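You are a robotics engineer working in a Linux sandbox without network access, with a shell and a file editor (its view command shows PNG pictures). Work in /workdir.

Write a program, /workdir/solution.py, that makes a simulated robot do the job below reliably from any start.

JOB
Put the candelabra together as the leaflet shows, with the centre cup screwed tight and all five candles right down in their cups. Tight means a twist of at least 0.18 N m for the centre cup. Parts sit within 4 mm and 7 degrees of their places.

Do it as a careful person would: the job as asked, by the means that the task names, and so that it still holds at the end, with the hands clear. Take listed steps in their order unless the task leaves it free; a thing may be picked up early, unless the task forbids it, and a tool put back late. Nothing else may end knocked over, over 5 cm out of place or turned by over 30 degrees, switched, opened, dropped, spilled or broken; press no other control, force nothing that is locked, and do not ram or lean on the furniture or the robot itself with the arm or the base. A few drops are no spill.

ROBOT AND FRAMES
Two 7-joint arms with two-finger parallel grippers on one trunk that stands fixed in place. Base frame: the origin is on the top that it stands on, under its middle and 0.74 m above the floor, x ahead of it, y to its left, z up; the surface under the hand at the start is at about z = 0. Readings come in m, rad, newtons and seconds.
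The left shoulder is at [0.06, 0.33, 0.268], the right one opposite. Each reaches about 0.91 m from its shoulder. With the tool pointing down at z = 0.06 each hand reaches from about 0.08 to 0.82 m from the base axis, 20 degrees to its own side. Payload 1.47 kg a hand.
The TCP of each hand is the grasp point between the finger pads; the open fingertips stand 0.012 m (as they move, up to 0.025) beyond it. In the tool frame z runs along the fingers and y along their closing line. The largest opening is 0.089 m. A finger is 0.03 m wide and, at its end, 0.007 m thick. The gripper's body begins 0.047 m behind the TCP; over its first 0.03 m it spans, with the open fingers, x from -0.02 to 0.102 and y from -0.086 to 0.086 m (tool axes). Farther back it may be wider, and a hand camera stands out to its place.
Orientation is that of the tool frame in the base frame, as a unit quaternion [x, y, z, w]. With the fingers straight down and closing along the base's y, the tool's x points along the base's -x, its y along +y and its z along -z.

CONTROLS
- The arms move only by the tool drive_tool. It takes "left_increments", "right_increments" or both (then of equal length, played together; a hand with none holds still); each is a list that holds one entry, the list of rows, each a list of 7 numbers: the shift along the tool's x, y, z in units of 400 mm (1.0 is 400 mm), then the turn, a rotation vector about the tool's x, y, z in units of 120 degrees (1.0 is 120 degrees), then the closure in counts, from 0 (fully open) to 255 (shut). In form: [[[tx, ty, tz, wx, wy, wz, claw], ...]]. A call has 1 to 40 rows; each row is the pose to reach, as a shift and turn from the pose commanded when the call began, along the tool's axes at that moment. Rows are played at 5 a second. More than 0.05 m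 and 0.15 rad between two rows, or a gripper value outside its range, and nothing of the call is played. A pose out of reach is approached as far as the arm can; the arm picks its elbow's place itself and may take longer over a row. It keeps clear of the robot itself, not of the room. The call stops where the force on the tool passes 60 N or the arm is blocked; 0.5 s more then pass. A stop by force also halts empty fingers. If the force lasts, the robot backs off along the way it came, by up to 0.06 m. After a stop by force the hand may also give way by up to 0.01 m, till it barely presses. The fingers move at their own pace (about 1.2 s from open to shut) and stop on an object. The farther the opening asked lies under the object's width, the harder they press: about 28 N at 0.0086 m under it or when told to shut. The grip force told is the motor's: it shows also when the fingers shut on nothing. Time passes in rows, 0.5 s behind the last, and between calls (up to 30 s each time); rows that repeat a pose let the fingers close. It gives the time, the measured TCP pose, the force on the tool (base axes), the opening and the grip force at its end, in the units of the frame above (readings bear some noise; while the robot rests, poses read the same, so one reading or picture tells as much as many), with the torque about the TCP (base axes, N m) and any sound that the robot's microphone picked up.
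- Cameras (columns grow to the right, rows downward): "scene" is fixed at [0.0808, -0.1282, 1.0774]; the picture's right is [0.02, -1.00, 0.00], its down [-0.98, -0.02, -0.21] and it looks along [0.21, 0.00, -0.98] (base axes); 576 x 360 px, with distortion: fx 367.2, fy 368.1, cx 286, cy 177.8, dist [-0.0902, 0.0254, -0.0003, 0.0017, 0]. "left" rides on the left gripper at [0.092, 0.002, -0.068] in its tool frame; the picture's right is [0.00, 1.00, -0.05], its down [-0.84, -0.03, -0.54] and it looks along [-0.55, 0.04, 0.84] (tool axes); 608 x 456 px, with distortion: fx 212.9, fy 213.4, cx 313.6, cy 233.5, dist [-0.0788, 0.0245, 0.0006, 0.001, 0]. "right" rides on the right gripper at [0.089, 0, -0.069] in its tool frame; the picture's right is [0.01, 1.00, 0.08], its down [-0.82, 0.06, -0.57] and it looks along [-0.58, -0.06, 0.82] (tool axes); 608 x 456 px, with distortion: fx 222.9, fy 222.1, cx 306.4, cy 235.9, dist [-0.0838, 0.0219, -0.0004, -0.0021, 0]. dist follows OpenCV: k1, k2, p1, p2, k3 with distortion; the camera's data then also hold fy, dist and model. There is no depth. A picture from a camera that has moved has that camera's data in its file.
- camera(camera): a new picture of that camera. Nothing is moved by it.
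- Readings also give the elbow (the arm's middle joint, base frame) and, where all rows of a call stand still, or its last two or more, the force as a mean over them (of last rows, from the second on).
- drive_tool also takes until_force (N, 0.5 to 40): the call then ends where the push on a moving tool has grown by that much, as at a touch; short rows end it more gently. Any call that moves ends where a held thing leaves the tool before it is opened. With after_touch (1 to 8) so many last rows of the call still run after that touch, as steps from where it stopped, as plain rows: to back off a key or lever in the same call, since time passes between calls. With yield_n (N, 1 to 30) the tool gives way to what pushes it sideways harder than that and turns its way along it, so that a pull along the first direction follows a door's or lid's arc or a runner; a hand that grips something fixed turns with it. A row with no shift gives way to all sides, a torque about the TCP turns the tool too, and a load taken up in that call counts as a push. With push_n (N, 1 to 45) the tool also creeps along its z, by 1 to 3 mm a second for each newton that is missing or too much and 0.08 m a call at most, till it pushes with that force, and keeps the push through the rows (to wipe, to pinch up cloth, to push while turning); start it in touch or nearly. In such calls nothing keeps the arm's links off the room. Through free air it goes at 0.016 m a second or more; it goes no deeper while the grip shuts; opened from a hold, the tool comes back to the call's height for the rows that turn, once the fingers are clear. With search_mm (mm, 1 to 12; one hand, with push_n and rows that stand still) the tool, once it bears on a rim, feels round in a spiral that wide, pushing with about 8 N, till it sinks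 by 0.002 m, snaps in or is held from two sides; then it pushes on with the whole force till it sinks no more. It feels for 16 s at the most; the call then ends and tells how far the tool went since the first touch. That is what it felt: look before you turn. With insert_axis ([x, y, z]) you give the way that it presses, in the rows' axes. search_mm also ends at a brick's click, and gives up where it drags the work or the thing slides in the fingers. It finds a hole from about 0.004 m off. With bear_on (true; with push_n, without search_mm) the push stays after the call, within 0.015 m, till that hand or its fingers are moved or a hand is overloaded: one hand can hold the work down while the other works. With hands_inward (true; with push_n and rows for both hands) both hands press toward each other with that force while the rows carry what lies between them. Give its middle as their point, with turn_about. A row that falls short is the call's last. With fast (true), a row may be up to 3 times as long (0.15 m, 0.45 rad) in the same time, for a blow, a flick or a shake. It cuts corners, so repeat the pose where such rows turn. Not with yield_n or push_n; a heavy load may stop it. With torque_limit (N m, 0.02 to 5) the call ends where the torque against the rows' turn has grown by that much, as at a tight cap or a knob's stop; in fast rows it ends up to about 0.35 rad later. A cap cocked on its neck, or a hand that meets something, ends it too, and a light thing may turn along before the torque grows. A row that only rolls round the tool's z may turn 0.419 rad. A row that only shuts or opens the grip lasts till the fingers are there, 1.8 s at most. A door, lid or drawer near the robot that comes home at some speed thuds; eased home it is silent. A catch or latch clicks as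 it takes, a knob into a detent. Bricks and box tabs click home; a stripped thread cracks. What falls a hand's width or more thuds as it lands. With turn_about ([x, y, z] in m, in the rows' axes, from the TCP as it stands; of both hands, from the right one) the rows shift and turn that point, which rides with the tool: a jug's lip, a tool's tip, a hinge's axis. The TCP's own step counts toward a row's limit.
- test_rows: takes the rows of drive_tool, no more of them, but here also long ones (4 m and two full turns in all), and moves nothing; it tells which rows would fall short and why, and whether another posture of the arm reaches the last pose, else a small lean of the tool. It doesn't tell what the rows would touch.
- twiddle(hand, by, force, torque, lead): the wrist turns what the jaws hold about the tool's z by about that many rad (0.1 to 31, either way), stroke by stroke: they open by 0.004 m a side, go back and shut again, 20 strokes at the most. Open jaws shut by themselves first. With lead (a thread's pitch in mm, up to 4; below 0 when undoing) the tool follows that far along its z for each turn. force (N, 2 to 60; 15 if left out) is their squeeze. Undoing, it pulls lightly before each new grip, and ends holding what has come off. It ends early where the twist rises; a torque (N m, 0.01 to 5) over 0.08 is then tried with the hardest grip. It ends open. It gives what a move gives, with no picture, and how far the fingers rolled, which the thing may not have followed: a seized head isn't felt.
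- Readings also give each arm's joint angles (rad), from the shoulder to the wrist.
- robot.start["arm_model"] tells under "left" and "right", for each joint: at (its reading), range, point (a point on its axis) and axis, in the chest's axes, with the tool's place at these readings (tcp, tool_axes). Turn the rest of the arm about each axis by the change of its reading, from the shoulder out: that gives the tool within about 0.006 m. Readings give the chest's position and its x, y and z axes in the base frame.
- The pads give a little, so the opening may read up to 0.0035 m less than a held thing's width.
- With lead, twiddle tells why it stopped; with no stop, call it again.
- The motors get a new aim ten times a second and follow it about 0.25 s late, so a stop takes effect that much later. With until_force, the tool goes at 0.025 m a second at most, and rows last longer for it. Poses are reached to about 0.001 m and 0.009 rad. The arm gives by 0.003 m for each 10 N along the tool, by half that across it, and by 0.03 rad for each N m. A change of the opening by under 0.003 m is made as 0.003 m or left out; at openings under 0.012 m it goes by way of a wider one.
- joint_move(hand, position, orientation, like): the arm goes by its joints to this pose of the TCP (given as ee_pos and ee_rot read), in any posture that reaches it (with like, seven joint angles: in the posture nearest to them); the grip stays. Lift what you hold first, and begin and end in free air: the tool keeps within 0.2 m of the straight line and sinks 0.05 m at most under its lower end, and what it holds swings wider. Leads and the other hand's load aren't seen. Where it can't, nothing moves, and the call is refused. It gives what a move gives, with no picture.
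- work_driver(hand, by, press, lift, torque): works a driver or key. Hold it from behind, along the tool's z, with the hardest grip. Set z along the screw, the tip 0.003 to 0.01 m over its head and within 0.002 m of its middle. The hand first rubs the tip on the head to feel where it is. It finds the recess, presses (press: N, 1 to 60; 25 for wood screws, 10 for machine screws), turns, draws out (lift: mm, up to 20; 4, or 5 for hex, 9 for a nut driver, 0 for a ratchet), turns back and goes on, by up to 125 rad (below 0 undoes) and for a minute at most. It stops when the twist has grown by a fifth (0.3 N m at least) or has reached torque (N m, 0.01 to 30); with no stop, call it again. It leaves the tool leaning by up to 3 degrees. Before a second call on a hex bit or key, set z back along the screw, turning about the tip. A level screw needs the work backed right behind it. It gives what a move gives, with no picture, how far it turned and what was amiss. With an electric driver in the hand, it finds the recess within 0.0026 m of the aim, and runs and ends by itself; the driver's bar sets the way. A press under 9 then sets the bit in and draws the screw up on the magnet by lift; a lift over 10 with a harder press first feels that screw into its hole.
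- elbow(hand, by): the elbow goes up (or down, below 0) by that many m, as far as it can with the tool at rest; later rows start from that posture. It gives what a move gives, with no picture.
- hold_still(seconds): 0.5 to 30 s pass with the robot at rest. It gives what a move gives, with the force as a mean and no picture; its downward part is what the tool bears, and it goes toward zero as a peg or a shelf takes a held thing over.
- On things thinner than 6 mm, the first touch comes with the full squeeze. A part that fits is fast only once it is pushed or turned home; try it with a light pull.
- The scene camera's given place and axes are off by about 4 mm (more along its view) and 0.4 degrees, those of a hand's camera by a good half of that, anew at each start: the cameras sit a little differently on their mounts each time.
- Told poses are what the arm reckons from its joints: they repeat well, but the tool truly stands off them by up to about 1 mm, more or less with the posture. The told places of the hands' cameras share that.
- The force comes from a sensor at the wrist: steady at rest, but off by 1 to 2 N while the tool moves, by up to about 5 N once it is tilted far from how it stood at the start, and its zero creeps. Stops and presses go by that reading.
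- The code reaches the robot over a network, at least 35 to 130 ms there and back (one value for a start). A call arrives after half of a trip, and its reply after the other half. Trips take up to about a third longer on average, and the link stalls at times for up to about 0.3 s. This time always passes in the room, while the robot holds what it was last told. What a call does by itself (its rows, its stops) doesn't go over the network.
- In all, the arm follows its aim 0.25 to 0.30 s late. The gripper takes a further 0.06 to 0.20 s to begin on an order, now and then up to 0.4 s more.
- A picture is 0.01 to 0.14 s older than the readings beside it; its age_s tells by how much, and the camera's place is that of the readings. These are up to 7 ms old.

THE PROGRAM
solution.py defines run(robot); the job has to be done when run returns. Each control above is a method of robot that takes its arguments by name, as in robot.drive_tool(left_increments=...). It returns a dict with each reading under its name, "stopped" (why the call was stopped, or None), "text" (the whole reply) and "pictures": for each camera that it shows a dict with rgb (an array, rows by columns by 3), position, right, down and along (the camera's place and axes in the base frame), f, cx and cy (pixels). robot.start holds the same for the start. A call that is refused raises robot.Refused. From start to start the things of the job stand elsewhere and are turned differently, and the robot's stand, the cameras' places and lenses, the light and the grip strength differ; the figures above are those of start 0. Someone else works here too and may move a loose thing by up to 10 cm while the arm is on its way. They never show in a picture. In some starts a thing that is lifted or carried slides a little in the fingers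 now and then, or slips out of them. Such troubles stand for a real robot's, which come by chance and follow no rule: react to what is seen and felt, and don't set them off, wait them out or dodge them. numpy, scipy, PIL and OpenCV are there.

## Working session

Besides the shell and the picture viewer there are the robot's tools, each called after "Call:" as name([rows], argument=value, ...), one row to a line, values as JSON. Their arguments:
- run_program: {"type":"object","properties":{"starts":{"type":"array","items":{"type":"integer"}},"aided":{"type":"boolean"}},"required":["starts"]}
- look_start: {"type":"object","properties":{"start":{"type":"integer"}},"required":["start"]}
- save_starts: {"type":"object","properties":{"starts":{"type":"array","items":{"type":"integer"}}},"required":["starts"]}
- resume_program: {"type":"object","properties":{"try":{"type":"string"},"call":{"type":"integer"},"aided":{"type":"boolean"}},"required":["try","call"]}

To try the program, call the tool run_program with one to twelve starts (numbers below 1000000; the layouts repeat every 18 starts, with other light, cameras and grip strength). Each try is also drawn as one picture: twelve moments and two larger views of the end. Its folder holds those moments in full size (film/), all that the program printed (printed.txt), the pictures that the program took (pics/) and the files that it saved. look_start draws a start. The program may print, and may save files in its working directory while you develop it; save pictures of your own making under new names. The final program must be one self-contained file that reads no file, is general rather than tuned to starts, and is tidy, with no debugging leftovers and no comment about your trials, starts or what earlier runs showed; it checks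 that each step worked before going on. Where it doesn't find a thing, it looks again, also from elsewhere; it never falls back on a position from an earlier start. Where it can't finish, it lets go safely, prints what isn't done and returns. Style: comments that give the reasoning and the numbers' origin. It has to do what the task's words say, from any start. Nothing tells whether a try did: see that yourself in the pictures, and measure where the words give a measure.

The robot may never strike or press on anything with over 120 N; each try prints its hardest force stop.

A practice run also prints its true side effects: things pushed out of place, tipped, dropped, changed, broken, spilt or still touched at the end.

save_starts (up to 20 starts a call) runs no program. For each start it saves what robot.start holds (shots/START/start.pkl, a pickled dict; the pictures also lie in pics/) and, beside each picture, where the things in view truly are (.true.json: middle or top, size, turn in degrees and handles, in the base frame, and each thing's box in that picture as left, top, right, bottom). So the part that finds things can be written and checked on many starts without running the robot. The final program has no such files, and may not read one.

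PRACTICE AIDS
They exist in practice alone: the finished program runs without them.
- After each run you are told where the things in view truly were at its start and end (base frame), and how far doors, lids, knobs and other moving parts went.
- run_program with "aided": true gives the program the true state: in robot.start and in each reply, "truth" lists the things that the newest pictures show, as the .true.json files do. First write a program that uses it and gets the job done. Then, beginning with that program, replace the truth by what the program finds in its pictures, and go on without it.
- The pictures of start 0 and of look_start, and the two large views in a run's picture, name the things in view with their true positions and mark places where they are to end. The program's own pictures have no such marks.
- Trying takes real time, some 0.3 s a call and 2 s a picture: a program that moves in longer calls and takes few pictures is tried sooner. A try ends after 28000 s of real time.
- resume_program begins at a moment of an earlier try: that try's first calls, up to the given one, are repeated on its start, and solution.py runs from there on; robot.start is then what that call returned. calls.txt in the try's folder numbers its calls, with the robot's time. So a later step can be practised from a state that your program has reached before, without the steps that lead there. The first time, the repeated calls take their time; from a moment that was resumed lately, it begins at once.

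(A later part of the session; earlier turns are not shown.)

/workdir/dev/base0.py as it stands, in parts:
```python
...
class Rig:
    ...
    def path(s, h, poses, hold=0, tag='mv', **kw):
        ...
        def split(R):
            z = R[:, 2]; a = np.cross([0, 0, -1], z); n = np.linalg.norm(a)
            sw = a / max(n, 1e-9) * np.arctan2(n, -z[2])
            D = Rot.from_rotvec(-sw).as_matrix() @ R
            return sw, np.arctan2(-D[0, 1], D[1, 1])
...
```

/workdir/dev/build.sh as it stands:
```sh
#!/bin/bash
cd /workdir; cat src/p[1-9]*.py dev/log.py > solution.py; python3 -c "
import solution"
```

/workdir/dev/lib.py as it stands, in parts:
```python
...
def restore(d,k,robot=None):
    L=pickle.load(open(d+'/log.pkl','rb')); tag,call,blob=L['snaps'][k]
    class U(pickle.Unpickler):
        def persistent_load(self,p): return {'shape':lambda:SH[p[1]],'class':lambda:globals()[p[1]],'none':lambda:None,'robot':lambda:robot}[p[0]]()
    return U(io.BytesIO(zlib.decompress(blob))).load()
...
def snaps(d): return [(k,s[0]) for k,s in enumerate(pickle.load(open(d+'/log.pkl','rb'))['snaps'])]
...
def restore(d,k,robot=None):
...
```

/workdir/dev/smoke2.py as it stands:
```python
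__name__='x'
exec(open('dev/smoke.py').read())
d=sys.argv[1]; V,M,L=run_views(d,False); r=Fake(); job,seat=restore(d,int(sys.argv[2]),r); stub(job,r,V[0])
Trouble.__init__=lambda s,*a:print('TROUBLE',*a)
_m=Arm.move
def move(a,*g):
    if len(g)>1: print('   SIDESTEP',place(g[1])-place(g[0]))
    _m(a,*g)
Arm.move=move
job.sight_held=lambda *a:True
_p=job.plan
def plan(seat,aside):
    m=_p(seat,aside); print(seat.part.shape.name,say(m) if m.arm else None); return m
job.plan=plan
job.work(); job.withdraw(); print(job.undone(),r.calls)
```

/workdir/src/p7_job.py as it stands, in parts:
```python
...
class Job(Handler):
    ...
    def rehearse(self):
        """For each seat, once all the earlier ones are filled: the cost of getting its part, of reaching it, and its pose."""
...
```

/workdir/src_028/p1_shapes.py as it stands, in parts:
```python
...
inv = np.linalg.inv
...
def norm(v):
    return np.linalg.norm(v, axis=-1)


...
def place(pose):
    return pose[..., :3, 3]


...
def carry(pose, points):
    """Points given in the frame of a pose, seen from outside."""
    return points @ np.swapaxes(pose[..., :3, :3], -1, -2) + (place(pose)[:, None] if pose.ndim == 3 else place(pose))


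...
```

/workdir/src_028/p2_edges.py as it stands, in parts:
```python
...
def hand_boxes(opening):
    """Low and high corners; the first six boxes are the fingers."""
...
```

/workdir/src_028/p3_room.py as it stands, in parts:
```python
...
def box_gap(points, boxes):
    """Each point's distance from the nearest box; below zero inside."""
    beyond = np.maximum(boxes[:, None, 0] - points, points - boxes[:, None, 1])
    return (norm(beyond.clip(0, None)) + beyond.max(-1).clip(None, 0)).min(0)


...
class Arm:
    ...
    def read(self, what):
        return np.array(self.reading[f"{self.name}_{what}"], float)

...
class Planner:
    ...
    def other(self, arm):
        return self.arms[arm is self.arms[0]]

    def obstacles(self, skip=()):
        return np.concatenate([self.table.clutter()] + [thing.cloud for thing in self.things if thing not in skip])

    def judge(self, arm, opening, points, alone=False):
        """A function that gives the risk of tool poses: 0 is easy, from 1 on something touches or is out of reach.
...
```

```bash
cd /workdir && cat > dev/t_held.py <<'EOF'
exec(open('dev/lib.py').read())
for d in sys.argv[1:]:
    if not os.path.exists(d+'/log.pkl'): continue
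    for k,t in snaps(d):
        if 'held up' in t or 'refused' in t:
            try: job,loc=restore(d,k)
            except Exception as e: continue
            arm=loc['self']; o=job.other(arm)
            rival=o.balls(o.read('joint angles')[None])[0]
            balls=[(0, 0, z, 0.05) for z in np.arange(0.05, 0.9, 0.05)]; n0=len(balls)
            balls+=[(*a.shoulder[:2], z, 0.065) for a in job.arms for z in np.arange(0.05, 0.3, 0.05)]; n1=len(balls)
            balls=np.vstack([balls,rival]); nm=lambda i:'pole' if i<n0 else 'col%d'%((i-n0)//5) if i<n1 else 'riv%d'%(i-n1)
            s=''
            for P,q in [(arm.pose,arm.read('joint angles'))]+([(loc['goal'],loc['angles'])] if 'goal' in loc and 'angles' in loc else []):
                g=box_gap(carry(inv(P),balls[:,:3]),hand_boxes(arm.opening))-balls[:,3]
                L=arm.balls(q[None])[0][4:9]; g2=(norm(L[:,None,:3]-balls[:,:3])-L[:,None,3]-balls[:,3]).min(0)
                s+=' | %s hand %.0f %s arm %.0f %s risk %.2f q3 %.1f'%(place(P),g.min()*1000,nm(g.argmin()),g2.min()*1000,nm(g2.argmin()),job.judge(arm,arm.opening,job.obstacles([arm.held]))(P[None],q[None])[0],q[3])
            print(d[5:],k,arm.name[0],'HELD' if 'held' in t else 'ref',s)
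EOF
python3 dev/t_held.py runs/02[4-8]_start* | cut -c1-210
```

```text
024_start14 7 l ref  | [ 0.37 -0.21  0.23] hand 113 riv0 arm 93 pole risk 0.00 q3 1.3 | [ 0.38 -0.29  0.22] hand 101 riv0 arm 99 pole risk 1.61 q3 0.4
024_start19 5 r ref  | [0.53 0.09 0.38] hand 371 riv3 arm 177 pole risk 0.59 q3 0.6 | [0.53 0.09 0.38] hand 365 riv3 arm 179 pole risk 0.51 q3 0.6
024_start21 27 l ref  | [ 0.23 -0.29  0.29] hand 51 riv0 arm 18 pole risk 0.17 q3 0.9 | [ 0.23 -0.29  0.21] hand 15 riv0 arm 19 pole risk 0.30 q3 1.2
024_start21 28 l ref  | [ 0.24 -0.34  0.21] hand 15 riv0 arm 29 pole risk 1.52 q3 0.4 | [ 0.24 -0.32  0.18] hand 12 riv0 arm 18 pole risk 0.39 q3 1.0
024_start21 32 l ref  | [ 0.23 -0.34  0.21] hand 4 riv0 arm 19 pole risk 0.93 q3 0.6 | [ 0.24 -0.32  0.18] hand 10 riv0 arm 18 pole risk 0.47 q3 1.1
024_start21 37 l ref  | [ 0.26 -0.33  0.21] hand 30 riv0 arm 34 pole risk 0.44 q3 0.6 | [ 0.24 -0.32  0.18] hand 11 riv0 arm 18 pole risk 0.45 q3 1.1
024_start21 42 l ref  | [ 0.26 -0.33  0.21] hand 29 riv0 arm 35 pole risk 0.43 q3 0.6 | [ 0.24 -0.32  0.18] hand 3 riv0 arm 18 pole risk 0.82 q3 1.1
024_start21 46 l ref  | [ 0.23 -0.29  0.23] hand 20 riv0 arm 19 pole risk 0.16 q3 1.2 | [ 0.23 -0.29  0.21] hand 14 riv0 arm 18 pole risk 0.33 q3 1.2
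024_start21 47 l ref  | [ 0.24 -0.34  0.21] hand 15 riv0 arm 28 pole risk 1.45 q3 0.4 | [ 0.24 -0.32  0.18] hand 13 riv0 arm 18 pole risk 0.37 q3 1.0
024_start21 51 l ref  | [ 0.23 -0.34  0.21] hand 4 riv0 arm 20 pole risk 0.95 q3 0.6 | [ 0.24 -0.32  0.18] hand 11 riv0 arm 18 pole risk 0.43 q3 1.0
024_start21 56 l ref  | [ 0.26 -0.33  0.21] hand 29 riv0 arm 34 pole risk 0.53 q3 0.6 | [ 0.24 -0.32  0.18] hand 10 riv0 arm 17 pole risk 0.48 q3 1.1
024_start21 59 l ref  | [ 0.22 -0.29  0.23] hand 9 riv0 arm 15 pole risk 0.55 q3 1.2 | [ 0.22 -0.29  0.21] hand 2 riv0 arm 13 pole risk 0.94 q3 1.2
024_start21 61 l ref  | [ 0.24 -0.32  0.21] hand 12 riv0 arm 17 pole risk 0.39 q3 1.0 | [ 0.21 -0.23  0.23] hand 22 riv0 arm 24 pole risk 0.08 q3 1.5
024_start3 13 l ref  | [ 0.23 -0.28  0.2 ] hand 9 riv0 arm 15 pole risk 0.55 q3 1.3 | [ 0.23 -0.34  0.21] hand 7 riv0 arm 20 pole risk 0.87 q3 0.6
024_start3 14 l ref  | [ 0.23 -0.28  0.2 ] hand 9 riv0 arm 15 pole risk 0.55 q3 1.3 | [ 0.23 -0.31  0.18] hand 6 riv0 arm 14 pole risk 0.72 q3 1.1
024_start3 18 l ref  | [ 0.24 -0.28  0.23] hand 25 riv0 arm 21 pole risk 0.09 q3 1.2 | [ 0.24 -0.29  0.21] hand 23 riv0 arm 21 pole risk 0.10 q3 1.2
024_start3 25 l ref  | [ 0.25 -0.33  0.2 ] hand 24 riv0 arm 28 pole risk 0.20 q3 0.7 | [ 0.23 -0.31  0.18] hand 5 riv0 arm 14 pole risk 0.74 q3 1.1
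024_start3 29 l ref  | [ 0.23 -0.28  0.23] hand 16 riv0 arm 17 pole risk 0.28 q3 1.2 | [ 0.23 -0.28  0.21] hand 9 riv0 arm 17 pole risk 0.52 q3 1.3
024_start3 30 l ref  | [ 0.23 -0.34  0.21] hand 7 riv0 arm 20 pole risk 0.80 q3 0.6 | [ 0.23 -0.31  0.18] hand 6 riv0 arm 14 pole risk 0.68 q3 1.1
024_start3 34 l ref  | [ 0.24 -0.29  0.23] hand 26 riv0 arm 22 pole risk 0.07 q3 1.2 | [ 0.24 -0.28  0.21] hand 23 riv0 arm 21 pole risk 0.10 q3 1.2
024_start3 42 l ref  | [ 0.24 -0.07  0.2 ] hand 142 riv3 arm 81 pole risk 0.00 q3 2.2 | [ 0.22 -0.29  0.21] hand -2 riv0 arm 11 pole risk 1.20 q3 1.3
024_start3 44 l ref  | [ 0.23 -0.31  0.21] hand 6 riv0 arm 14 pole risk 0.70 q3 1.0 | [ 0.21 -0.23  0.23] hand 18 riv0 arm 25 pole risk 0.17 q3 1.6
024_start32 15 l ref  | [ 0.38 -0.27  0.23] hand 159 riv0 arm 93 pole risk 0.04 q3 0.8 | [ 0.38 -0.29  0.22] hand 159 riv0 arm 98 pole risk 1.44 q3 0.4
024_start35 2 r ref  | [ 0.45 -0.17  0.08] hand 315 riv10 arm 179 col1 risk 0.00 q3 2.0 | [ 0.45 -0.19  0.08] hand 244 riv10 arm 144 pole risk 0.00 q3 2.2
024_start35 26 l HELD  | [0.45 0.13 0.28] hand 316 col0 arm 177 col0 risk 0.00 q3 2.0
024_start35 29 l HELD  | [0.46 0.14 0.28] hand 321 pole arm 184 col0 risk 0.00 q3 1.9
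024_start35 32 l HELD  | [0.46 0.14 0.28] hand 322 col0 arm 184 col0 risk 0.00 q3 1.9
024_start35 35 l HELD  | [0.45 0.13 0.28] hand 341 col0 arm 182 col0 risk 0.00 q3 2.0
027_start14 23 l ref  | [ 0.3  -0.32  0.24] hand 89 riv0 arm 72 pole risk 0.03 q3 0.8 | [ 0.32 -0.34  0.24] hand 101 riv0 arm 83 pole risk 0.90 q3 0.5
027_start18 14 l ref  | [ 0.26 -0.21  0.29] hand 47 riv0 arm 50 pole risk 0.00 q3 1.4 | [ 0.26 -0.21  0.21] hand 24 riv0 arm 46 pole risk 0.04 q3 1.6
027_start18 20 r ref  | [ 0.24 -0.48  0.34] hand 133 riv10 arm 104 riv8 risk 0.02 q3 2.4 | [ 0.11 -0.62  0.53] hand 315 col1 arm 117 riv8 risk 0.00 q3 1.5
027_start18 21 r ref  | [ 0.24 -0.48  0.34] hand 133 riv10 arm 104 riv8 risk 0.02 q3 2.4 | [ 0.11 -0.62  0.53] hand 302 col1 arm 117 riv8 risk 0.00 q3 1.5
027_start18 22 r ref  | [ 0.24 -0.48  0.34] hand 133 riv10 arm 104 riv8 risk 0.02 q3 2.4 | [ 0.11 -0.62  0.53] hand 301 col1 arm 117 riv8 risk 0.00 q3 1.5
027_start21 1 l ref  | [ 0.27 -0.39  0.17] hand 45 riv0 arm 60 pole risk 0.03 q3 0.8 | [ 0.2  -0.26  0.17] hand 41 riv0 arm 54 pole risk 0.00 q3 1.8
027_start21 3 l ref  | [ 0.2  -0.27  0.35] hand 27 riv2 arm 47 pole risk 0.01 q3 1.1 | [ 0.2  -0.27  0.32] hand 22 riv1 arm 44 pole risk 0.07 q3 1.2
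027_start21 4 l ref  | [ 0.18 -0.19  0.32] hand 38 riv0 arm 32 pole risk 0.00 q3 2.0 | [ 0.2  -0.27  0.32] hand 22 riv1 arm 44 pole risk 0.07 q3 1.2
027_start21 19 l ref  | [ 0.24 -0.31  0.21] hand 35 riv0 arm 46 pole risk 0.01 q3 0.9 | [ 0.23 -0.34  0.21] hand 32 riv0 arm 48 pole risk 0.90 q3 0.5
027_start21 25 l ref  | [ 0.24 -0.31  0.27] hand 42 riv0 arm 43 pole risk 0.02 q3 0.8 | [ 0.25 -0.33  0.27] hand 49 riv0 arm 53 pole risk 1.25 q3 0.5
027_start3 21 l ref  | [ 0.23 -0.31  0.21] hand 33 riv0 arm 43 pole risk 0.01 q3 0.9 | [ 0.23 -0.34  0.21] hand 31 riv0 arm 47 pole risk 0.86 q3 0.5
027_start3 22 l ref  | [ 0.24 -0.31  0.21] hand 37 riv0 arm 49 pole risk 0.02 q3 0.8 | [ 0.23 -0.34  0.21] hand 30 riv0 arm 48 pole risk 1.05 q3 0.5
027_start3 26 l ref  | [ 0.27 -0.01  0.17] hand 151 pole arm 111 pole risk 0.00 q3 2.2 | [ 0.21 -0.29  0.21] hand 14 riv0 arm 29 pole risk 0.27 q3 1.4
027_start32 15 l ref  | [ 0.37 -0.2   0.23] hand 113 riv0 arm 93 pole risk 0.00 q3 1.4 | [ 0.38 -0.29  0.22] hand 102 riv0 arm 97 pole risk 1.02 q3 0.5
027_start36 11 l ref  | [ 0.25 -0.21  0.29] hand 46 riv0 arm 49 pole risk 0.00 q3 1.4 | [ 0.25 -0.21  0.21] hand 23 riv0 arm 45 pole risk 0.05 q3 1.6
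027_start7 17 r ref  | [0.25 0.44 0.08] hand 56 riv0 arm 19 riv0 risk 0.46 q3 0.6 | [0.24 0.42 0.23] hand 27 riv0 arm 46 pole risk 1.19 q3 0.5
027_start7 19 r ref  | [0.25 0.44 0.14] hand 41 riv0 arm 38 riv0 risk 1.48 q3 0.4 | [0.24 0.42 0.23] hand 28 riv0 arm 46 pole risk 1.18 q3 0.5
027_start7 20 r ref  | [0.25 0.44 0.14] hand 41 riv0 arm 38 riv0 risk 1.48 q3 0.4 | [0.24 0.42 0.23] hand 28 riv0 arm 46 pole risk 1.18 q3 0.5
027_start7 21 r ref  | [0.25 0.44 0.14] hand 41 riv0 arm 38 riv0 risk 1.48 q3 0.4 | [0.24 0.42 0.23] hand 28 riv0 arm 46 pole risk 1.18 q3 0.5
027_start7 22 r ref  | [0.25 0.44 0.14] hand 41 riv0 arm 38 riv0 risk 1.48 q3 0.4 | [0.24 0.42 0.23] hand 28 riv0 arm 46 pole risk 1.18 q3 0.5
027_start7 24 r ref  | [0.25 0.44 0.08] hand 57 riv0 arm 19 riv0 risk 0.50 q3 0.6 | [0.24 0.42 0.23] hand 27 riv0 arm 47 pole risk 1.20 q3 0.5
027_start7 26 r ref  | [0.25 0.44 0.14] hand 41 riv0 arm 38 riv0 risk 1.49 q3 0.4 | [0.25 0.42 0.23] hand 28 riv0 arm 47 pole risk 1.18 q3 0.5
027_start7 27 r ref  | [0.25 0.44 0.14] hand 41 riv0 arm 38 riv0 risk 1.49 q3 0.4 | [0.25 0.42 0.23] hand 28 riv0 arm 47 pole risk 1.18 q3 0.5
027_start7 28 r ref  | [0.25 0.44 0.14] hand 41 riv0 arm 38 riv0 risk 1.49 q3 0.4 | [0.25 0.42 0.23] hand 28 riv0 arm 47 pole risk 1.18 q3 0.5
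027_start7 29 r ref  | [0.25 0.44 0.14] hand 41 riv0 arm 38 riv0 risk 1.49 q3 0.4 | [0.25 0.42 0.23] hand 28 riv0 arm 47 pole risk 1.18 q3 0.5
027_start7 31 r ref  | [0.25 0.44 0.08] hand 57 riv0 arm 18 riv0 risk 0.80 q3 0.6 | [0.24 0.42 0.23] hand 27 riv0 arm 46 pole risk 1.24 q3 0.5
027_start7 33 r ref  | [0.25 0.44 0.14] hand 41 riv0 arm 37 riv0 risk 1.80 q3 0.4 | [0.24 0.41 0.28] hand 23 riv0 arm 47 pole risk 2.75 q3 0.2
027_start7 34 r ref  | [0.25 0.44 0.14] hand 41 riv0 arm 37 riv0 risk 1.80 q3 0.4 | [0.24 0.39 0.33] hand 33 riv0 arm 32 pole risk 0.19 q3 0.7
027_start7 35 r ref  | [0.25 0.44 0.14] hand 41 riv0 arm 37 riv0 risk 1.80 q3 0.4 | [0.24 0.42 0.23] hand 27 riv0 arm 46 pole risk 1.19 q3 0.5
027_start7 36 r ref  | [0.25 0.44 0.14] hand 41 riv0 arm 37 riv0 risk 1.80 q3 0.4 | [0.24 0.42 0.23] hand 27 riv0 arm 46 pole risk 1.19 q3 0.5
027_start7 38 r ref  | [0.25 0.43 0.08] hand 57 riv0 arm 19 riv0 risk 0.41 q3 0.6 | [0.25 0.42 0.23] hand 28 riv0 arm 47 pole risk 1.19 q3 0.5
027_start7 40 r ref  | [0.25 0.43 0.14] hand 41 riv0 arm 38 riv0 risk 1.11 q3 0.5 | [0.25 0.42 0.23] hand 28 riv0 arm 47 pole risk 1.18 q3 0.5
027_start7 41 r ref  | [0.25 0.43 0.14] hand 41 riv0 arm 38 riv0 risk 1.11 q3 0.5 | [0.25 0.42 0.23] hand 28 riv0 arm 47 pole risk 1.18 q3 0.5
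027_start7 42 r ref  | [0.25 0.43 0.14] hand 41 riv0 arm 38 riv0 risk 1.11 q3 0.5 | [0.25 0.42 0.23] hand 28 riv0 arm 47 pole risk 1.18 q3 0.5
027_start7 43 r ref  | [0.25 0.43 0.14] hand 41 riv0 arm 38 riv0 risk 1.11 q3 0.5 | [0.25 0.42 0.23] hand 28 riv0 arm 47 pole risk 1.18 q3 0.5
028_start100 13 r ref  | [0.27 0.21 0.2 ] hand 69 riv0 arm 55 pole risk 0.00 q3 1.6 | [0.25 0.27 0.2 ] hand 12 riv0 arm 29 pole risk 0.37 q3 1.3
028_start100 21 r HELD  | [0.13 0.17 0.13] hand 27 riv0 arm 27 pole risk 0.02 q3 2.1
028_start100 23 r ref  | [0.13 0.17 0.13] hand 27 riv0 arm 27 pole risk 0.02 q3 2.1 | [0.13 0.17 0.17] hand 22 riv0 arm 25 pole risk 0.08 q3 2.0
028_start100 24 r ref  | [0.13 0.17 0.13] hand 27 riv0 arm 27 pole risk 0.02 q3 2.1 | [0.13 0.17 0.17] hand 22 riv0 arm 25 pole risk 0.08 q3 2.0
028_start100 25 r ref  | [0.13 0.17 0.13] hand 27 riv0 arm 27 pole risk 0.02 q3 2.1 | [0.13 0.17 0.17] hand 22 riv0 arm 25 pole risk 0.08 q3 2.0
028_start100 26 r ref  | [0.13 0.17 0.13] hand 27 riv0 arm 27 pole risk 0.02 q3 2.1 | [0.13 0.17 0.17] hand 22 riv0 arm 25 pole risk 0.08 q3 2.0
028_start100 28 r HELD  | [0.13 0.18 0.11] hand 25 riv0 arm 18 pole risk 0.54 q3 2.1
028_start100 32 r ref  | [0.09 0.14 0.23] hand 38 riv0 arm 80 pole risk 0.00 q3 1.9 | [0.19 0.01 0.17] hand 98 pole arm 70 pole risk 0.00 q3 2.0
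028_start110 22 r ref  | [0.11 0.01 0.17] hand 33 pole arm 131 pole risk 0.00 q3 2.3 | [ 0.2  -0.07  0.13] hand 115 pole arm 97 pole risk 0.00 q3 2.3
028_start111 20 l ref  | [ 0.22 -0.17  0.19] hand 53 riv0 arm 52 pole risk 0.00 q3 1.9 | [ 0.2  -0.22  0.2 ] hand 18 riv0 arm 28 pole risk 0.16 q3 1.7
028_start111 29 r HELD  | [0.35 0.01 0.1 ] hand 206 riv11 arm 163 riv10 risk 1.16 q3 0.5
028_start117 10 r ref  | [0.43 0.21 0.23] hand 188 riv10 arm 118 pole risk 0.00 q3 1.1 | [0.17 0.16 0.23] hand 28 riv0 arm 27 pole risk 0.01 q3 1.9
```

```bash
cd /workdir && cat > dev/t_rad.py <<'EOF'
exec(open('dev/lib.py').read())
_b=Arm.balls; R=[0.11]
def balls(s,a):
    b=_b(s,a); b[:,0,3]=R[0]; return b
Arm.balls=balls
seen=set()
for d in sys.argv[1:]:
    n=int(d.split('start')[1])%18
    if n in seen: continue
    seen.add(n)
    k=[i for i,t in snaps(d) if t in('advance','set_aside')][0]
    job,_=restore(d,k)
    for R[0] in (0.11,0.122):
        r=job.rehearse(); print(n,R[0],' '.join('%.1f'%min(x[0],9) for x in r),'|',' '.join('%.1f'%min(x[1],9) for x in r),flush=True)
EOF
timeout 570 python3 dev/t_rad.py runs/028_start* runs/027_start* runs/024_start*
```

```text
10 0.11 0.1 0.2 0.1 0.1 2.8 0.2 0.1 0.1 0.2 0.3 0.5 0.2 0.5 | 0.1 0.1 0.1 0.1 0.0 0.2 0.3 0.1 0.0 0.1 0.1 0.1 0.1
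10 0.122 0.1 0.2 0.1 0.1 2.8 0.2 0.1 0.1 0.2 0.3 0.5 0.2 0.5 | 0.1 0.1 0.1 0.1 0.0 0.2 0.3 0.1 0.0 0.1 0.1 0.1 0.1
11 0.11 0.1 0.1 0.1 0.2 0.1 0.1 0.2 0.1 0.3 0.2 0.3 0.3 0.5 | 0.0 0.0 0.1 0.0 0.1 0.0 0.1 0.0 0.1 0.0 0.1 0.0 0.0
11 0.122 0.1 0.1 0.1 0.2 0.1 0.1 0.2 0.1 0.3 0.2 0.3 0.3 0.5 | 0.0 0.0 0.1 0.0 0.1 0.0 0.1 0.0 0.1 0.0 0.1 0.0 0.0
13 0.11 0.1 0.1 0.1 9.0 0.2 0.1 0.1 0.1 0.1 0.2 0.1 0.1 0.2 | 0.1 0.1 0.1 0.1 0.1 0.0 0.5 0.1 0.1 0.0 0.1 0.1 0.0
13 0.122 0.1 0.1 0.1 9.0 0.2 0.1 0.1 0.1 0.1 0.2 0.1 0.1 0.2 | 0.1 0.1 0.1 0.1 0.1 0.0 0.5 0.1 0.1 0.0 0.1 0.1 0.0
14 0.11 0.1 1.2 0.1 0.3 0.3 0.1 0.1 0.1 0.4 0.8 1.2 0.3 0.3 | 0.1 0.1 0.3 0.5 0.1 0.1 0.1 0.4 0.0 0.5 0.1 0.1 0.2
14 0.122 0.1 1.2 0.1 0.3 0.3 0.1 0.1 0.1 0.4 1.5 1.2 0.3 0.3 | 0.1 0.1 0.3 0.5 0.1 0.1 0.1 0.4 0.0 0.5 0.1 0.1 0.2
15 0.11 0.1 0.1 0.1 0.2 0.0 0.2 0.2 0.1 0.1 0.1 0.2 0.1 0.2 | 0.1 0.1 0.1 0.1 0.1 0.0 0.1 0.0 0.1 0.1 0.0 0.0 0.0
15 0.122 0.1 0.2 0.1 0.2 0.0 0.2 0.2 0.1 0.1 0.1 0.2 0.1 0.2 | 0.1 0.1 0.1 0.1 0.1 0.0 0.1 0.0 0.1 0.1 0.0 0.0 0.0
1 0.11 0.6 0.7 0.1 0.6 0.1 0.7 0.4 0.3 0.2 0.1 0.1 0.1 0.1 | 0.0 0.0 0.0 0.0 0.0 0.1 0.0 0.0 0.0 0.1 0.0 0.0 0.1
1 0.122 0.6 0.7 0.1 0.6 0.1 0.7 0.4 0.3 0.2 0.1 0.1 0.1 0.1 | 0.0 0.0 0.0 0.0 0.0 0.1 0.0 0.0 0.0 0.1 0.0 0.0 0.1
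2 0.11 0.1 0.3 0.0 0.4 0.5 0.1 0.1 0.1 0.0 0.1 0.1 0.2 0.3 | 0.1 0.1 0.1 0.1 0.1 0.0 0.4 0.1 0.1 0.0 0.1 0.1 0.0
2 0.122 0.1 0.3 0.0 0.4 0.5 0.1 0.1 0.1 0.0 0.1 0.1 0.2 0.3 | 0.1 0.1 0.1 0.1 0.1 0.0 0.4 0.1 0.1 0.0 0.1 0.1 0.0
3 0.11 2.1 0.2 0.1 0.4 2.4 0.1 0.1 0.1 0.9 0.3 0.6 0.2 0.3 | 0.1 0.1 0.1 1.1 0.1 0.7 0.1 0.6 0.1 0.6 0.1 0.2 0.3
3 0.122 2.1 0.2 0.1 0.4 9.0 0.1 0.1 0.1 0.9 0.3 0.6 0.2 0.3 | 0.1 0.1 0.1 1.1 0.1 1.5 0.1 0.6 0.1 1.3 0.1 0.2 0.3
4 0.11 0.3 0.1 0.1 0.5 0.1 0.1 0.1 0.1 0.0 0.1 0.1 0.2 0.2 | 0.1 0.1 0.1 0.1 0.0 0.1 0.1 0.1 0.0 0.0 0.1 0.1 0.1
4 0.122 0.3 0.1 0.1 0.5 0.1 0.1 0.1 0.1 0.0 0.1 0.1 0.2 0.2 | 0.1 0.1 0.1 0.1 0.0 0.1 0.1 0.1 0.0 0.0 0.1 0.1 0.1
5 0.11 0.4 0.1 0.1 0.3 0.9 0.1 0.2 0.1 0.1 0.0 0.1 0.1 0.2 | 0.1 0.1 0.1 0.1 0.0 0.1 0.1 0.0 0.0 0.1 0.1 0.0 0.0
5 0.122 0.4 0.1 0.1 0.3 0.9 0.1 0.3 0.1 0.1 0.0 0.1 0.1 0.2 | 0.1 0.1 0.1 0.1 0.0 0.1 0.1 0.0 0.0 0.1 0.1 0.0 0.0
8 0.11 0.0 0.3 0.1 2.1 0.1 0.1 0.1 0.1 0.2 0.2 0.4 0.3 0.3 | 0.1 0.1 0.1 0.1 0.1 0.0 0.0 0.1 0.1 0.0 0.0 0.1 0.0
8 0.122 0.0 0.3 0.1 2.1 0.1 0.1 0.1 0.1 0.3 0.2 0.6 0.3 0.3 | 0.1 0.1 0.1 0.1 0.1 0.0 0.0 0.1 0.1 0.0 0.0 0.1 0.0
9 0.11 0.1 0.1 0.1 1.2 0.6 0.1 0.2 0.1 0.1 0.1 0.2 0.1 0.2 | 0.1 0.1 0.1 0.1 0.0 0.1 0.1 0.1 0.0 0.1 0.1 0.1 0.1
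9 0.122 0.1 0.1 0.1 1.5 1.7 0.1 0.2 0.1 0.1 0.1 0.2 0.1 0.3 | 0.1 0.1 0.1 0.1 0.0 0.1 0.1 0.1 0.0 0.1 0.1 0.1 0.1
12 0.11 0.1 0.1 0.1 0.2 0.2 0.2 0.1 0.1 0.1 0.0 0.1 0.0 0.1 | 0.1 0.1 0.1 0.0 0.0 0.1 0.1 0.0 0.0 0.1 0.1 0.0 0.0
12 0.122 0.1 0.1 0.1 0.2 0.2 0.2 0.1 0.1 0.1 0.0 0.1 0.0 0.1 | 0.1 0.1 0.1 0.0 0.0 0.1 0.1 0.0 0.0 0.1 0.1 0.0 0.0
0 0.11 9.0 0.2 0.1 0.3 0.5 0.1 0.1 0.0 0.3 0.3 0.5 0.3 0.3 | 0.1 0.1 0.1 0.1 0.0 0.1 0.1 0.5 0.0 0.1 0.0 0.2 0.1
0 0.122 9.0 0.2 0.1 0.3 1.0 0.1 0.1 0.0 0.3 0.3 0.5 0.3 0.3 | 0.1 0.1 0.1 0.1 0.0 0.1 0.1 0.5 0.0 0.1 0.0 0.2 0.1
16 0.11 0.6 0.2 0.1 0.3 0.1 0.1 0.1 0.1 0.2 0.2 0.3 0.3 0.3 | 0.1 0.1 0.1 0.1 0.1 0.0 0.1 0.1 0.1 0.0 0.1 0.1 0.1
16 0.122 0.6 0.2 0.1 0.3 0.1 0.1 0.1 0.1 0.3 0.2 0.3 0.3 0.3 | 0.1 0.1 0.1 0.1 0.1 0.0 0.1 0.1 0.1 0.0 0.1 0.1 0.1
```

```bash
cd /workdir && dev/build.sh && python3 -c "import ast;ast.parse(open('solution.py').read())" && timeout 300 python3 dev/smoke2.py runs/028_start104 7 | tail -5
```

```text
candle right slant -62 cost 1.33 from [ 0.27 -0.49 -0.01]/0 to [ 0.3  -0.04 -0.01]/0 carry
candle left slant 0 cost 0.20 from [ 0.3  -0.04 -0.01]/0 to [ 0.34 -0.18  0.15]/0 fit
candle right slant -62 cost 1.41 from [ 0.21 -0.52 -0.01]/0 to [ 0.38 -0.04 -0.01]/0 carry
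candle right slant 0 cost 0.17 from [ 0.38 -0.04 -0.01]/0 to [ 0.37 -0.26  0.17]/0 fit
[] 258
```

Call:
run_program(starts=[100,18,201,204,205,206,212,214,215,217,200,207], aided=true)

```text
start 100: the program ran to its end; ended at 1497 s after 622 calls; force stops 0; side effects: none; picture: runs/033_start100/film.png
truly, at the start (base frame, m): long branch middle [0.55, 0.266, 0.017], turned -124.0 degrees; spacer bead middle [0.195, 0.0, 0.007], turned -54.0 degrees; short branch middle [0.512, -0.011, 0.017], turned 129.0 degrees; drip pan middle [0.235, 0.275, 0.002], turned 73.0 degrees; drip pan middle [0.405, 0.382, 0.002], turned -155.0 degrees; drip pan middle [0.485, 0.548, 0.002], turned 114.0 degrees; drip pan middle [0.59, 0.483, 0.002], turned 71.0 degrees; red candle middle [0.129, 0.177, 0.05], turned 85.0 degrees; red candle middle [0.082, 0.139, 0.05], turned -134.0 degrees; red candle middle [0.035, 0.102, 0.05], turned 128.0 degrees; red candle middle [0.143, 0.111, 0.05], turned -5.0 degrees; red candle middle [0.096, 0.073, 0.05], turned 87.0 degrees; centre cup middle [0.347, 0.038, 0.019], turned -131.0 degrees; candelabra foot middle [0.368, 0.195, 0.077], turned -113.0 degrees; leaflet middle [0.732, 0.184, 0.129], turned -136.0 degrees
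truly, at the end (base frame, m): long branch middle [0.365, 0.198, 0.112], turned -25.0 degrees; spacer bead middle [0.365, 0.198, 0.118], turned -5.0 degrees; short branch middle [0.365, 0.198, 0.15], turned -116.0 degrees; drip pan middle [0.469, 0.149, 0.115], turned 27.0 degrees; drip pan middle [0.166, 0.238, 0.002], turned -5.0 degrees; drip pan middle [0.485, 0.548, 0.002], turned 114.0 degrees; drip pan middle [0.59, 0.483, 0.002], turned 71.0 degrees; red candle middle [0.128, 0.177, 0.05], turned 86.0 degrees; red candle middle [0.081, 0.139, 0.05], turned -134.0 degrees; red candle middle [0.035, 0.102, 0.05], turned 128.0 degrees; red candle middle [0.142, 0.111, 0.05], turned -5.0 degrees; red candle middle [0.096, 0.073, 0.05], turned 87.0 degrees; centre cup middle [0.365, 0.198, 0.168], turned -52.0 degrees; wax taper tin middle [0.364, -0.346, 0.062], turned -132.0 degrees; silver polish tin middle [0.285, -0.441, 0.047], turned 172.0 degrees
                                                                                                                                                                                                                                                                                                                                                                                                                                                                                                                                                                                                                                                                                                                                                                                                                                                                                                                                                                                                                                                                                                                                                                                                                                                                                                                                                                                                                                                                                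                                                                                                                                                                                                                                                                                                                                                                                                                                                                                                                                                                                                                                                                                                                                                                                                                                                                                                                                                                                                                                                                                       
cpu 406 calls 610 views 152

start 18: the program ran to its end; ended at 1290 s after 571 calls; force stops 0; side effects: none; picture: runs/033_start18/film.png
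truly, at the start (base frame, m): long branch middle [0.542, -0.089, 0.021], turned -79.0 degrees; spacer bead middle [0.355, -0.292, 0.011], turned 14.0 degrees; short branch middle [0.596, -0.434, 0.021], turned 168.0 degrees; drip pan middle [0.24, 0.102, 0.005], turned -178.0 degrees; drip pan middle [0.284, -0.046, 0.005], turned 91.0 degrees; drip pan middle [0.232, -0.263, 0.005], turned 28.0 degrees; drip pan middle [0.223, 0.01, 0.005], turned 157.0 degrees; red candle middle [0.269, -0.376, 0.054], turned -132.0 degrees; red candle middle [0.278, -0.436, 0.054], turned -47.0 degrees; red candle middle [0.287, -0.495, 0.054], turned -4.0 degrees; red candle middle [0.333, -0.397, 0.054], turned -71.0 degrees; red candle middle [0.342, -0.456, 0.054], turned -164.0 degrees; centre cup middle [0.399, 0.139, 0.016], turned -124.0 degrees; candle holder block middle [0.307, -0.431, 0.012], turned -81.0 degrees; candelabra foot middle [0.37, -0.183, 0.08], turned -91.0 degrees; leaflet middle [0.684, 0.095, 0.132], turned -91.0 degrees
truly, at the end (base frame, m): long branch middle [0.37, -0.183, 0.115], turned 179.0 degrees; spacer bead middle [0.371, -0.183, 0.121], turned -32.0 degrees; short branch middle [0.37, -0.183, 0.153], turned -91.0 degrees; drip pan middle [0.369, -0.268, 0.156], turned -112.0 degrees; drip pan middle [0.255, -0.181, 0.118], turned 113.0 degrees; drip pan middle [0.486, -0.186, 0.118], turned -40.0 degrees; drip pan middle [0.372, -0.097, 0.156], turned 155.0 degrees; red candle middle [0.256, -0.182, 0.167], turned -111.0 degrees; red candle middle [0.372, -0.098, 0.205], turned -20.0 degrees; red candle middle [0.371, -0.182, 0.225], turned 83.0 degrees; red candle middle [0.485, -0.185, 0.167], turned 63.0 degrees; red candle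 middle [0.37, -0.268, 0.205], turned -143.0 degrees; centre cup middle [0.37, -0.183, 0.171], turned -154.0 degrees; candle holder block middle [0.307, -0.431, 0.012], turned -81.0 degrees
                                                                                                                                                                                                                                                                                                                                                                                                                                                                                                                                                                                                                                                                                                                                                                                                                                                                                                                                                                                                                                                                                                                                                                                                                                                                                                                                                                                                                                                                                                                                                                                                                                                                                                                                                                                                                                                                                                                                                                                                                                                                                                                                                                                                                                                                                                  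                                                                                                                                                                                                                                                                     
cpu 242 calls 570 views 129

start 201: the program ran to its end; ended at 1859 s after 821 calls; force stops 0; side effects: none; picture: runs/033_start201/film.png
truly, at the start (base frame, m): long branch middle [0.458, -0.06, 0.02], turned -103.0 degrees; spacer bead middle [0.384, -0.415, 0.01], turned -106.0 degrees; short branch middle [0.513, -0.501, 0.02], turned -3.0 degrees; drip pan middle [0.176, -0.284, 0.004], turned 102.0 degrees; drip pan middle [0.161, -0.067, 0.004], turned -29.0 degrees; drip pan middle [0.227, -0.104, 0.004], turned -137.0 degrees; drip pan middle [0.368, 0.081, 0.004], turned -125.0 degrees; red candle middle [0.23, -0.471, 0.053], turned 113.0 degrees; red candle middle [0.212, -0.528, 0.053], turned 134.0 degrees; red candle middle [0.193, -0.585, 0.053], turned 4.0 degrees; red candle middle [0.278, -0.518, 0.053], turned 59.0 degrees; red candle middle [0.26, -0.575, 0.053], turned 133.0 degrees; centre cup middle [0.268, -0.398, 0.022], turned -101.0 degrees; leaflet middle [0.608, -0.018, 0.131], turned -96.0 degrees; candelabra foot middle [0.334, -0.261, 0.08], turned -151.0 degrees; candle holder block middle [0.24, -0.537, 0.011], turned -108.0 degrees
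truly, at the end (base frame, m): long branch middle [0.494, -0.073, 0.02], turned -95.0 degrees; spacer bead middle [0.384, -0.415, 0.01], turned -106.0 degrees; short branch middle [0.513, -0.501, 0.02], turned -3.0 degrees; drip pan middle [0.341, 0.001, 0.004], turned 102.0 degrees; drip pan middle [0.161, -0.067, 0.004], turned -29.0 degrees; drip pan middle [0.227, -0.104, 0.004], turned -137.0 degrees; drip pan middle [0.368, 0.081, 0.004], turned -125.0 degrees; red candle middle [0.23, -0.471, 0.053], turned 113.0 degrees; red candle middle [0.212, -0.528, 0.053], turned 134.0 degrees; red candle middle [0.193, -0.585, 0.053], turned 4.0 degrees; red candle middle [0.278, -0.518, 0.053], turned 59.0 degrees; red candle middle [0.26, -0.575, 0.053], turned 133.0 degrees; centre cup middle [0.268, -0.398, 0.022], turned -101.0 degrees; candle holder block middle [0.24, -0.537, 0.011], turned -108.0 degrees; candelabra foot middle [0.334, -0.261, 0.08], turned -151.0 degrees; wax taper tin middle [0.639, -0.629, 0.065], turned -150.0 degrees
                                                                                                                                                                                                                                                                                                                                                                                                                                                                                                                                                                                                                                                                                                                                                                                                                                                                                                                                                                                                                                                                                                                                                                                                                                                                                                                                                                                       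                                                                                                                                                                                                                                                                                                                                                                                                                                                                                                                                                                                                                                                                                                                                                                                                                                                                                                                                                                                                                                                                                                                                                                                
cpu 499 calls 821 views 222

start 204: the program ran to its end; ended at 1473 s after 630 calls; force stops 0; side effects: none; picture: runs/033_start204/film.png
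truly, at the start (base frame, m): long branch middle [0.67, 0.14, 0.012], turned -133.0 degrees; spacer bead middle [0.558, 0.243, 0.002], turned -90.0 degrees; short branch middle [0.363, -0.254, 0.012], turned 103.0 degrees; drip pan middle [0.405, 0.291, -0.003], turned 85.0 degrees; drip pan middle [0.539, 0.384, -0.003], turned -92.0 degrees; drip pan middle [0.263, 0.199, -0.003], turned 70.0 degrees; drip pan middle [0.468, -0.119, -0.003], turned -167.0 degrees; red candle middle [0.198, 0.014, 0.045], turned -59.0 degrees; red candle middle [0.148, -0.018, 0.045], turned -50.0 degrees; red candle middle [0.097, -0.051, 0.045], turned 149.0 degrees; red candle middle [0.206, -0.052, 0.045], turned 152.0 degrees; red candle middle [0.155, -0.085, 0.045], turned 36.0 degrees; centre cup middle [0.218, 0.086, 0.008], turned 158.0 degrees; candelabra foot middle [0.393, 0.087, 0.072], turned -105.0 degrees; candle holder block middle [0.164, -0.043, 0.003], turned -147.0 degrees; wax taper tin middle [0.332, -0.41, 0.057], turned -104.0 degrees
truly, at the end (base frame, m): long branch middle [0.393, 0.086, 0.107], turned -106.0 degrees; spacer bead middle [0.393, 0.086, 0.113], turned -107.0 degrees; short branch middle [0.393, 0.087, 0.145], turned 164.0 degrees; drip pan middle [0.424, 0.198, 0.11], turned 69.0 degrees; drip pan middle [0.312, 0.11, 0.148], turned 118.0 degrees; drip pan middle [0.362, -0.025, 0.11], turned -103.0 degrees; drip pan middle [0.475, 0.063, 0.148], turned -71.0 degrees; red candle middle [0.362, -0.024, 0.158], turned 61.0 degrees; red candle middle [0.475, 0.063, 0.196], turned 69.0 degrees; red candle middle [0.394, 0.086, 0.217], turned 66.0 degrees; red candle middle [0.424, 0.197, 0.158], turned -110.0 degrees; red candle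 middle [0.312, 0.11, 0.196], turned -3.0 degrees; centre cup middle [0.393, 0.087, 0.163], turned 122.0 degrees; wax taper tin middle [0.332, -0.41, 0.057], turned -104.0 degrees; silver polish tin middle [0.209, -0.455, 0.042], turned 171.0 degrees
                                                                                                                                                                                                                                                                                                                                                                                                                                                                                                                                                                                                                                                                                                                                                                                                                                                                                                                                                                                                                                                                                                                                                                                                                                                                                                                                                                                                                                                                                                                                                                                                                                                                                                                                                                                                                                                                                                                                                                                                                                                                                                                                                                                                                                     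                                                                                                                                                                                                                                                                                                                                  
cpu 298 calls 629 views 157

start 205: the program ran to its end; ended at 1343 s after 577 calls; force stops 0; side effects: none; picture: runs/033_start205/film.png
truly, at the start (base frame, m): long branch middle [0.473, 0.219, 0.016], turned -132.0 degrees; spacer bead middle [0.538, 0.377, 0.006], turned 32.0 degrees; short branch middle [0.258, -0.051, 0.016], turned 71.0 degrees; drip pan middle [0.453, 0.031, 0.0], turned 152.0 degrees; drip pan middle [0.255, 0.501, 0.0], turned 136.0 degrees; drip pan middle [0.447, 0.338, 0.0], turned -128.0 degrees; drip pan middle [0.365, 0.281, 0.0], turned -56.0 degrees; red candle middle [0.102, 0.203, 0.049], turned -133.0 degrees; red candle middle [0.069, 0.153, 0.049], turned -131.0 degrees; red candle middle [0.136, 0.145, 0.049], turned -178.0 degrees; red candle middle [0.104, 0.095, 0.049], turned 79.0 degrees; centre cup middle [0.243, 0.265, 0.018], turned -94.0 degrees; candelabra foot middle [0.298, 0.182, 0.076], turned -162.0 degrees; candle holder block middle [0.095, 0.136, 0.007], turned -123.0 degrees; leaflet middle [0.702, 0.256, 0.128], turned -128.0 degrees
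truly, at the end (base frame, m): long branch middle [0.297, 0.183, 0.111], turned -71.0 degrees; spacer bead middle [0.297, 0.183, 0.117], turned -36.0 degrees; short branch middle [0.297, 0.182, 0.149], turned -161.0 degrees; drip pan middle [0.216, 0.155, 0.151], turned -9.0 degrees; drip pan middle [0.377, 0.211, 0.151], turned 89.0 degrees; drip pan middle [0.335, 0.074, 0.113], turned -177.0 degrees; drip pan middle [0.258, 0.291, 0.113], turned 94.0 degrees; red candle middle [0.335, 0.075, 0.162], turned 156.0 degrees; red candle middle [0.377, 0.211, 0.2], turned -65.0 degrees; red candle middle [0.296, 0.182, 0.22], turned 98.0 degrees; red candle middle [0.256, 0.292, 0.162], turned -67.0 degrees; red candle middle [0.216, 0.155, 0.2], turned -15.0 degrees; centre cup middle [0.297, 0.182, 0.167], turned 52.0 degrees; wax taper tin middle [0.301, -0.365, 0.061], turned -80.0 degrees; silver polish tin middle [0.203, -0.43, 0.046], turned -114.0 degrees
                                                                                                                                                                                                                                                                                                                                                                                                                                                                                                                                                                                                                                                                                                                                                                                                                                                                                                                                                                                                                                                                                                                                                                                                                                                                                                                                                                                                                                                                             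                                                                                                                                                                                                                                                                                                                                                                                                                                                                                                                                                                                                                                                                                                                                                                                                                                                                                                                                                                                                                                                                                          
cpu 258 calls 574 views 111

start 206: the program ran to its end; ended at 1128 s after 478 calls; force stops 1, the hardest at 60 N; side effects: none; picture: runs/033_start206/film.png
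truly, at the start (base frame, m): long branch middle [0.477, 0.19, 0.016], turned -95.0 degrees; short branch middle [0.571, -0.275, 0.016], turned 130.0 degrees; drip pan middle [0.188, -0.052, 0.001], turned 19.0 degrees; drip pan middle [0.358, -0.038, 0.001], turned -116.0 degrees; drip pan middle [0.607, -0.137, 0.001], turned -104.0 degrees; drip pan middle [0.358, 0.117, 0.001], turned -112.0 degrees; red candle middle [0.253, -0.29, 0.049], turned 27.0 degrees; red candle middle [0.226, -0.344, 0.049], turned 67.0 degrees; red candle middle [0.199, -0.398, 0.049], turned -75.0 degrees; red candle middle [0.293, -0.344, 0.049], turned -72.0 degrees; red candle middle [0.266, -0.398, 0.049], turned -26.0 degrees; centre cup middle [0.433, -0.279, 0.012], turned 59.0 degrees; candle holder block middle [0.253, -0.357, 0.007], turned -117.0 degrees; candelabra foot middle [0.387, -0.156, 0.076], turned -135.0 degrees; leaflet middle [0.666, 0.158, 0.128], turned -84.0 degrees; wax taper tin middle [0.703, -0.519, 0.061], turned -53.0 degrees
truly, at the end (base frame, m): long branch middle [0.382, -0.151, 0.111], turned 45.0 degrees; spacer bead middle [0.382, -0.152, 0.117], turned 85.0 degrees; short branch middle [0.382, -0.151, 0.149], turned 134.0 degrees; drip pan middle [0.323, -0.091, 0.152], turned 19.0 degrees; drip pan middle [0.465, -0.07, 0.114], turned -161.0 degrees; drip pan middle [0.3, -0.232, 0.114], turned 121.0 degrees; drip pan middle [0.441, -0.212, 0.152], turned -158.0 degrees; red candle middle [0.464, -0.07, 0.163], turned -178.0 degrees; red candle middle [0.324, -0.09, 0.2], turned -91.0 degrees; red candle middle [0.384, -0.15, 0.221], turned -8.0 degrees; red candle middle [0.301, -0.233, 0.163], turned -30.0 degrees; red candle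 middle [0.441, -0.212, 0.2], turned 153.0 degrees; centre cup middle [0.382, -0.151, 0.167], turned -88.0 degrees; candle holder block middle [0.253, -0.357, 0.007], turned -117.0 degrees
                                                                                                                                                                                                                                                                                                                                                                                                                                                                                                                                                                                                                                                                                                                                                                                                                                                                                                                                                                                                                                                                                                                                                                                                                                                                                                                                                                                                                                                                                                                                                                                                                                                                                                                                                                                                                                                                                                                                                                                                                                                                                                                                                                                                                                                                                                   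                                                                                                                                                                                                                                                                     
cpu 199 calls 478 views 99

start 212: the program ran to its end; ended at 1459 s after 595 calls; force stops 0; side effects: none; picture: runs/033_start212/film.png
truly, at the start (base frame, m): long branch middle [0.474, -0.023, 0.011], turned 75.0 degrees; spacer bead middle [0.215, -0.269, 0.001], turned -16.0 degrees; short branch middle [0.454, -0.392, 0.011], turned -175.0 degrees; drip pan middle [0.397, -0.063, -0.004], turned 129.0 degrees; drip pan middle [0.232, 0.029, -0.004], turned -65.0 degrees; drip pan middle [0.495, -0.249, -0.004], turned 151.0 degrees; drip pan middle [0.379, 0.143, -0.004], turned 90.0 degrees; red candle middle [0.217, -0.396, 0.044], turned -9.0 degrees; red candle middle [0.213, -0.456, 0.044], turned 168.0 degrees; red candle middle [0.208, -0.515, 0.044], turned -52.0 degrees; red candle middle [0.275, -0.43, 0.044], turned -19.0 degrees; red candle middle [0.27, -0.49, 0.044], turned -92.0 degrees; centre cup middle [0.191, -0.162, 0.007], turned 73.0 degrees; candelabra foot middle [0.369, -0.259, 0.071], turned -67.0 degrees; candle holder block middle [0.243, -0.458, 0.002], turned -95.0 degrees; leaflet middle [0.699, -0.035, 0.123], turned -95.0 degrees
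truly, at the end (base frame, m): long branch middle [0.367, -0.257, 0.106], turned -158.0 degrees; spacer bead middle [0.367, -0.257, 0.112], turned 118.0 degrees; short branch middle [0.367, -0.257, 0.144], turned 112.0 degrees; drip pan middle [0.261, -0.301, 0.108], turned -7.0 degrees; drip pan middle [0.399, -0.336, 0.146], turned -133.0 degrees; drip pan middle [0.474, -0.214, 0.109], turned -119.0 degrees; drip pan middle [0.334, -0.179, 0.146], turned -158.0 degrees; red candle middle [0.26, -0.3, 0.157], turned -14.0 degrees; red candle middle [0.398, -0.336, 0.195], turned 123.0 degrees; red candle middle [0.367, -0.258, 0.215], turned -100.0 degrees; red candle middle [0.473, -0.213, 0.157], turned -171.0 degrees; red candle middle [0.335, -0.179, 0.195], turned 177.0 degrees; centre cup middle [0.367, -0.257, 0.162], turned -42.0 degrees; candle holder block middle [0.243, -0.458, 0.002], turned -95.0 degrees
                                                                                                                                                                                                                                                                                                                                                                                                                                                                                                                                                                                                                                                                                                                                                                                                                                                                                                                                                                                                                                                                                                                                                                                                                                                                                                                                                                                                                                                                                                                       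                                                                                                                                                                                                                                                                                                                                                                                                                                                                                                                                                                                                                                                                                                                                                                                                                                                                                                                                                                                                                                                
cpu 294 calls 594 views 126

start 214: the program ran to its end; ended at 1087 s after 448 calls; force stops 0; side effects: none; picture: runs/033_start214/film.png
truly, at the start (base frame, m): long branch middle [0.436, 0.071, 0.013], turned -84.0 degrees; spacer bead middle [0.145, 0.071, 0.003], turned -62.0 degrees; short branch middle [0.639, -0.224, 0.013], turned -62.0 degrees; drip pan middle [0.345, 0.179, -0.002], turned -158.0 degrees; drip pan middle [0.341, 0.002, -0.002], turned 99.0 degrees; drip pan middle [0.477, -0.143, -0.002], turned -8.0 degrees; drip pan middle [0.237, 0.012, -0.002], turned -37.0 degrees; red candle middle [0.266, -0.335, 0.046], turned -88.0 degrees; red candle middle [0.269, -0.395, 0.046], turned -103.0 degrees; red candle middle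 [0.272, -0.455, 0.046], turned -46.0 degrees; red candle middle [0.328, -0.362, 0.046], turned 26.0 degrees; red candle middle [0.331, -0.422, 0.046], turned 109.0 degrees; centre cup middle [0.394, -0.273, 0.015], turned -112.0 degrees; leaflet middle [0.589, 0.142, 0.125], turned -84.0 degrees; candle holder block middle [0.299, -0.393, 0.004], turned -87.0 degrees; wax taper tin middle [0.737, -0.508, 0.058], turned -71.0 degrees
truly, at the end (base frame, m): long branch middle [0.345, -0.158, 0.108], turned -35.0 degrees; spacer bead middle [0.345, -0.158, 0.114], turned -96.0 degrees; short branch middle [0.345, -0.157, 0.146], turned -125.0 degrees; drip pan middle [0.296, -0.226, 0.149], turned -59.0 degrees; drip pan middle [0.251, -0.091, 0.111], turned 176.0 degrees; drip pan middle [0.439, -0.224, 0.111], turned -66.0 degrees; drip pan middle [0.394, -0.088, 0.149], turned -94.0 degrees; red candle middle [0.44, -0.224, 0.159], turned -33.0 degrees; red candle middle [0.393, -0.088, 0.197], turned -25.0 degrees; red candle middle [0.345, -0.159, 0.218], turned -125.0 degrees; red candle middle [0.251, -0.091, 0.159], turned -10.0 degrees; red candle middle [0.296, -0.226, 0.197], turned 141.0 degrees; centre cup middle [0.345, -0.157, 0.164], turned -39.0 degrees; candle holder block middle [0.299, -0.393, 0.004], turned -87.0 degrees
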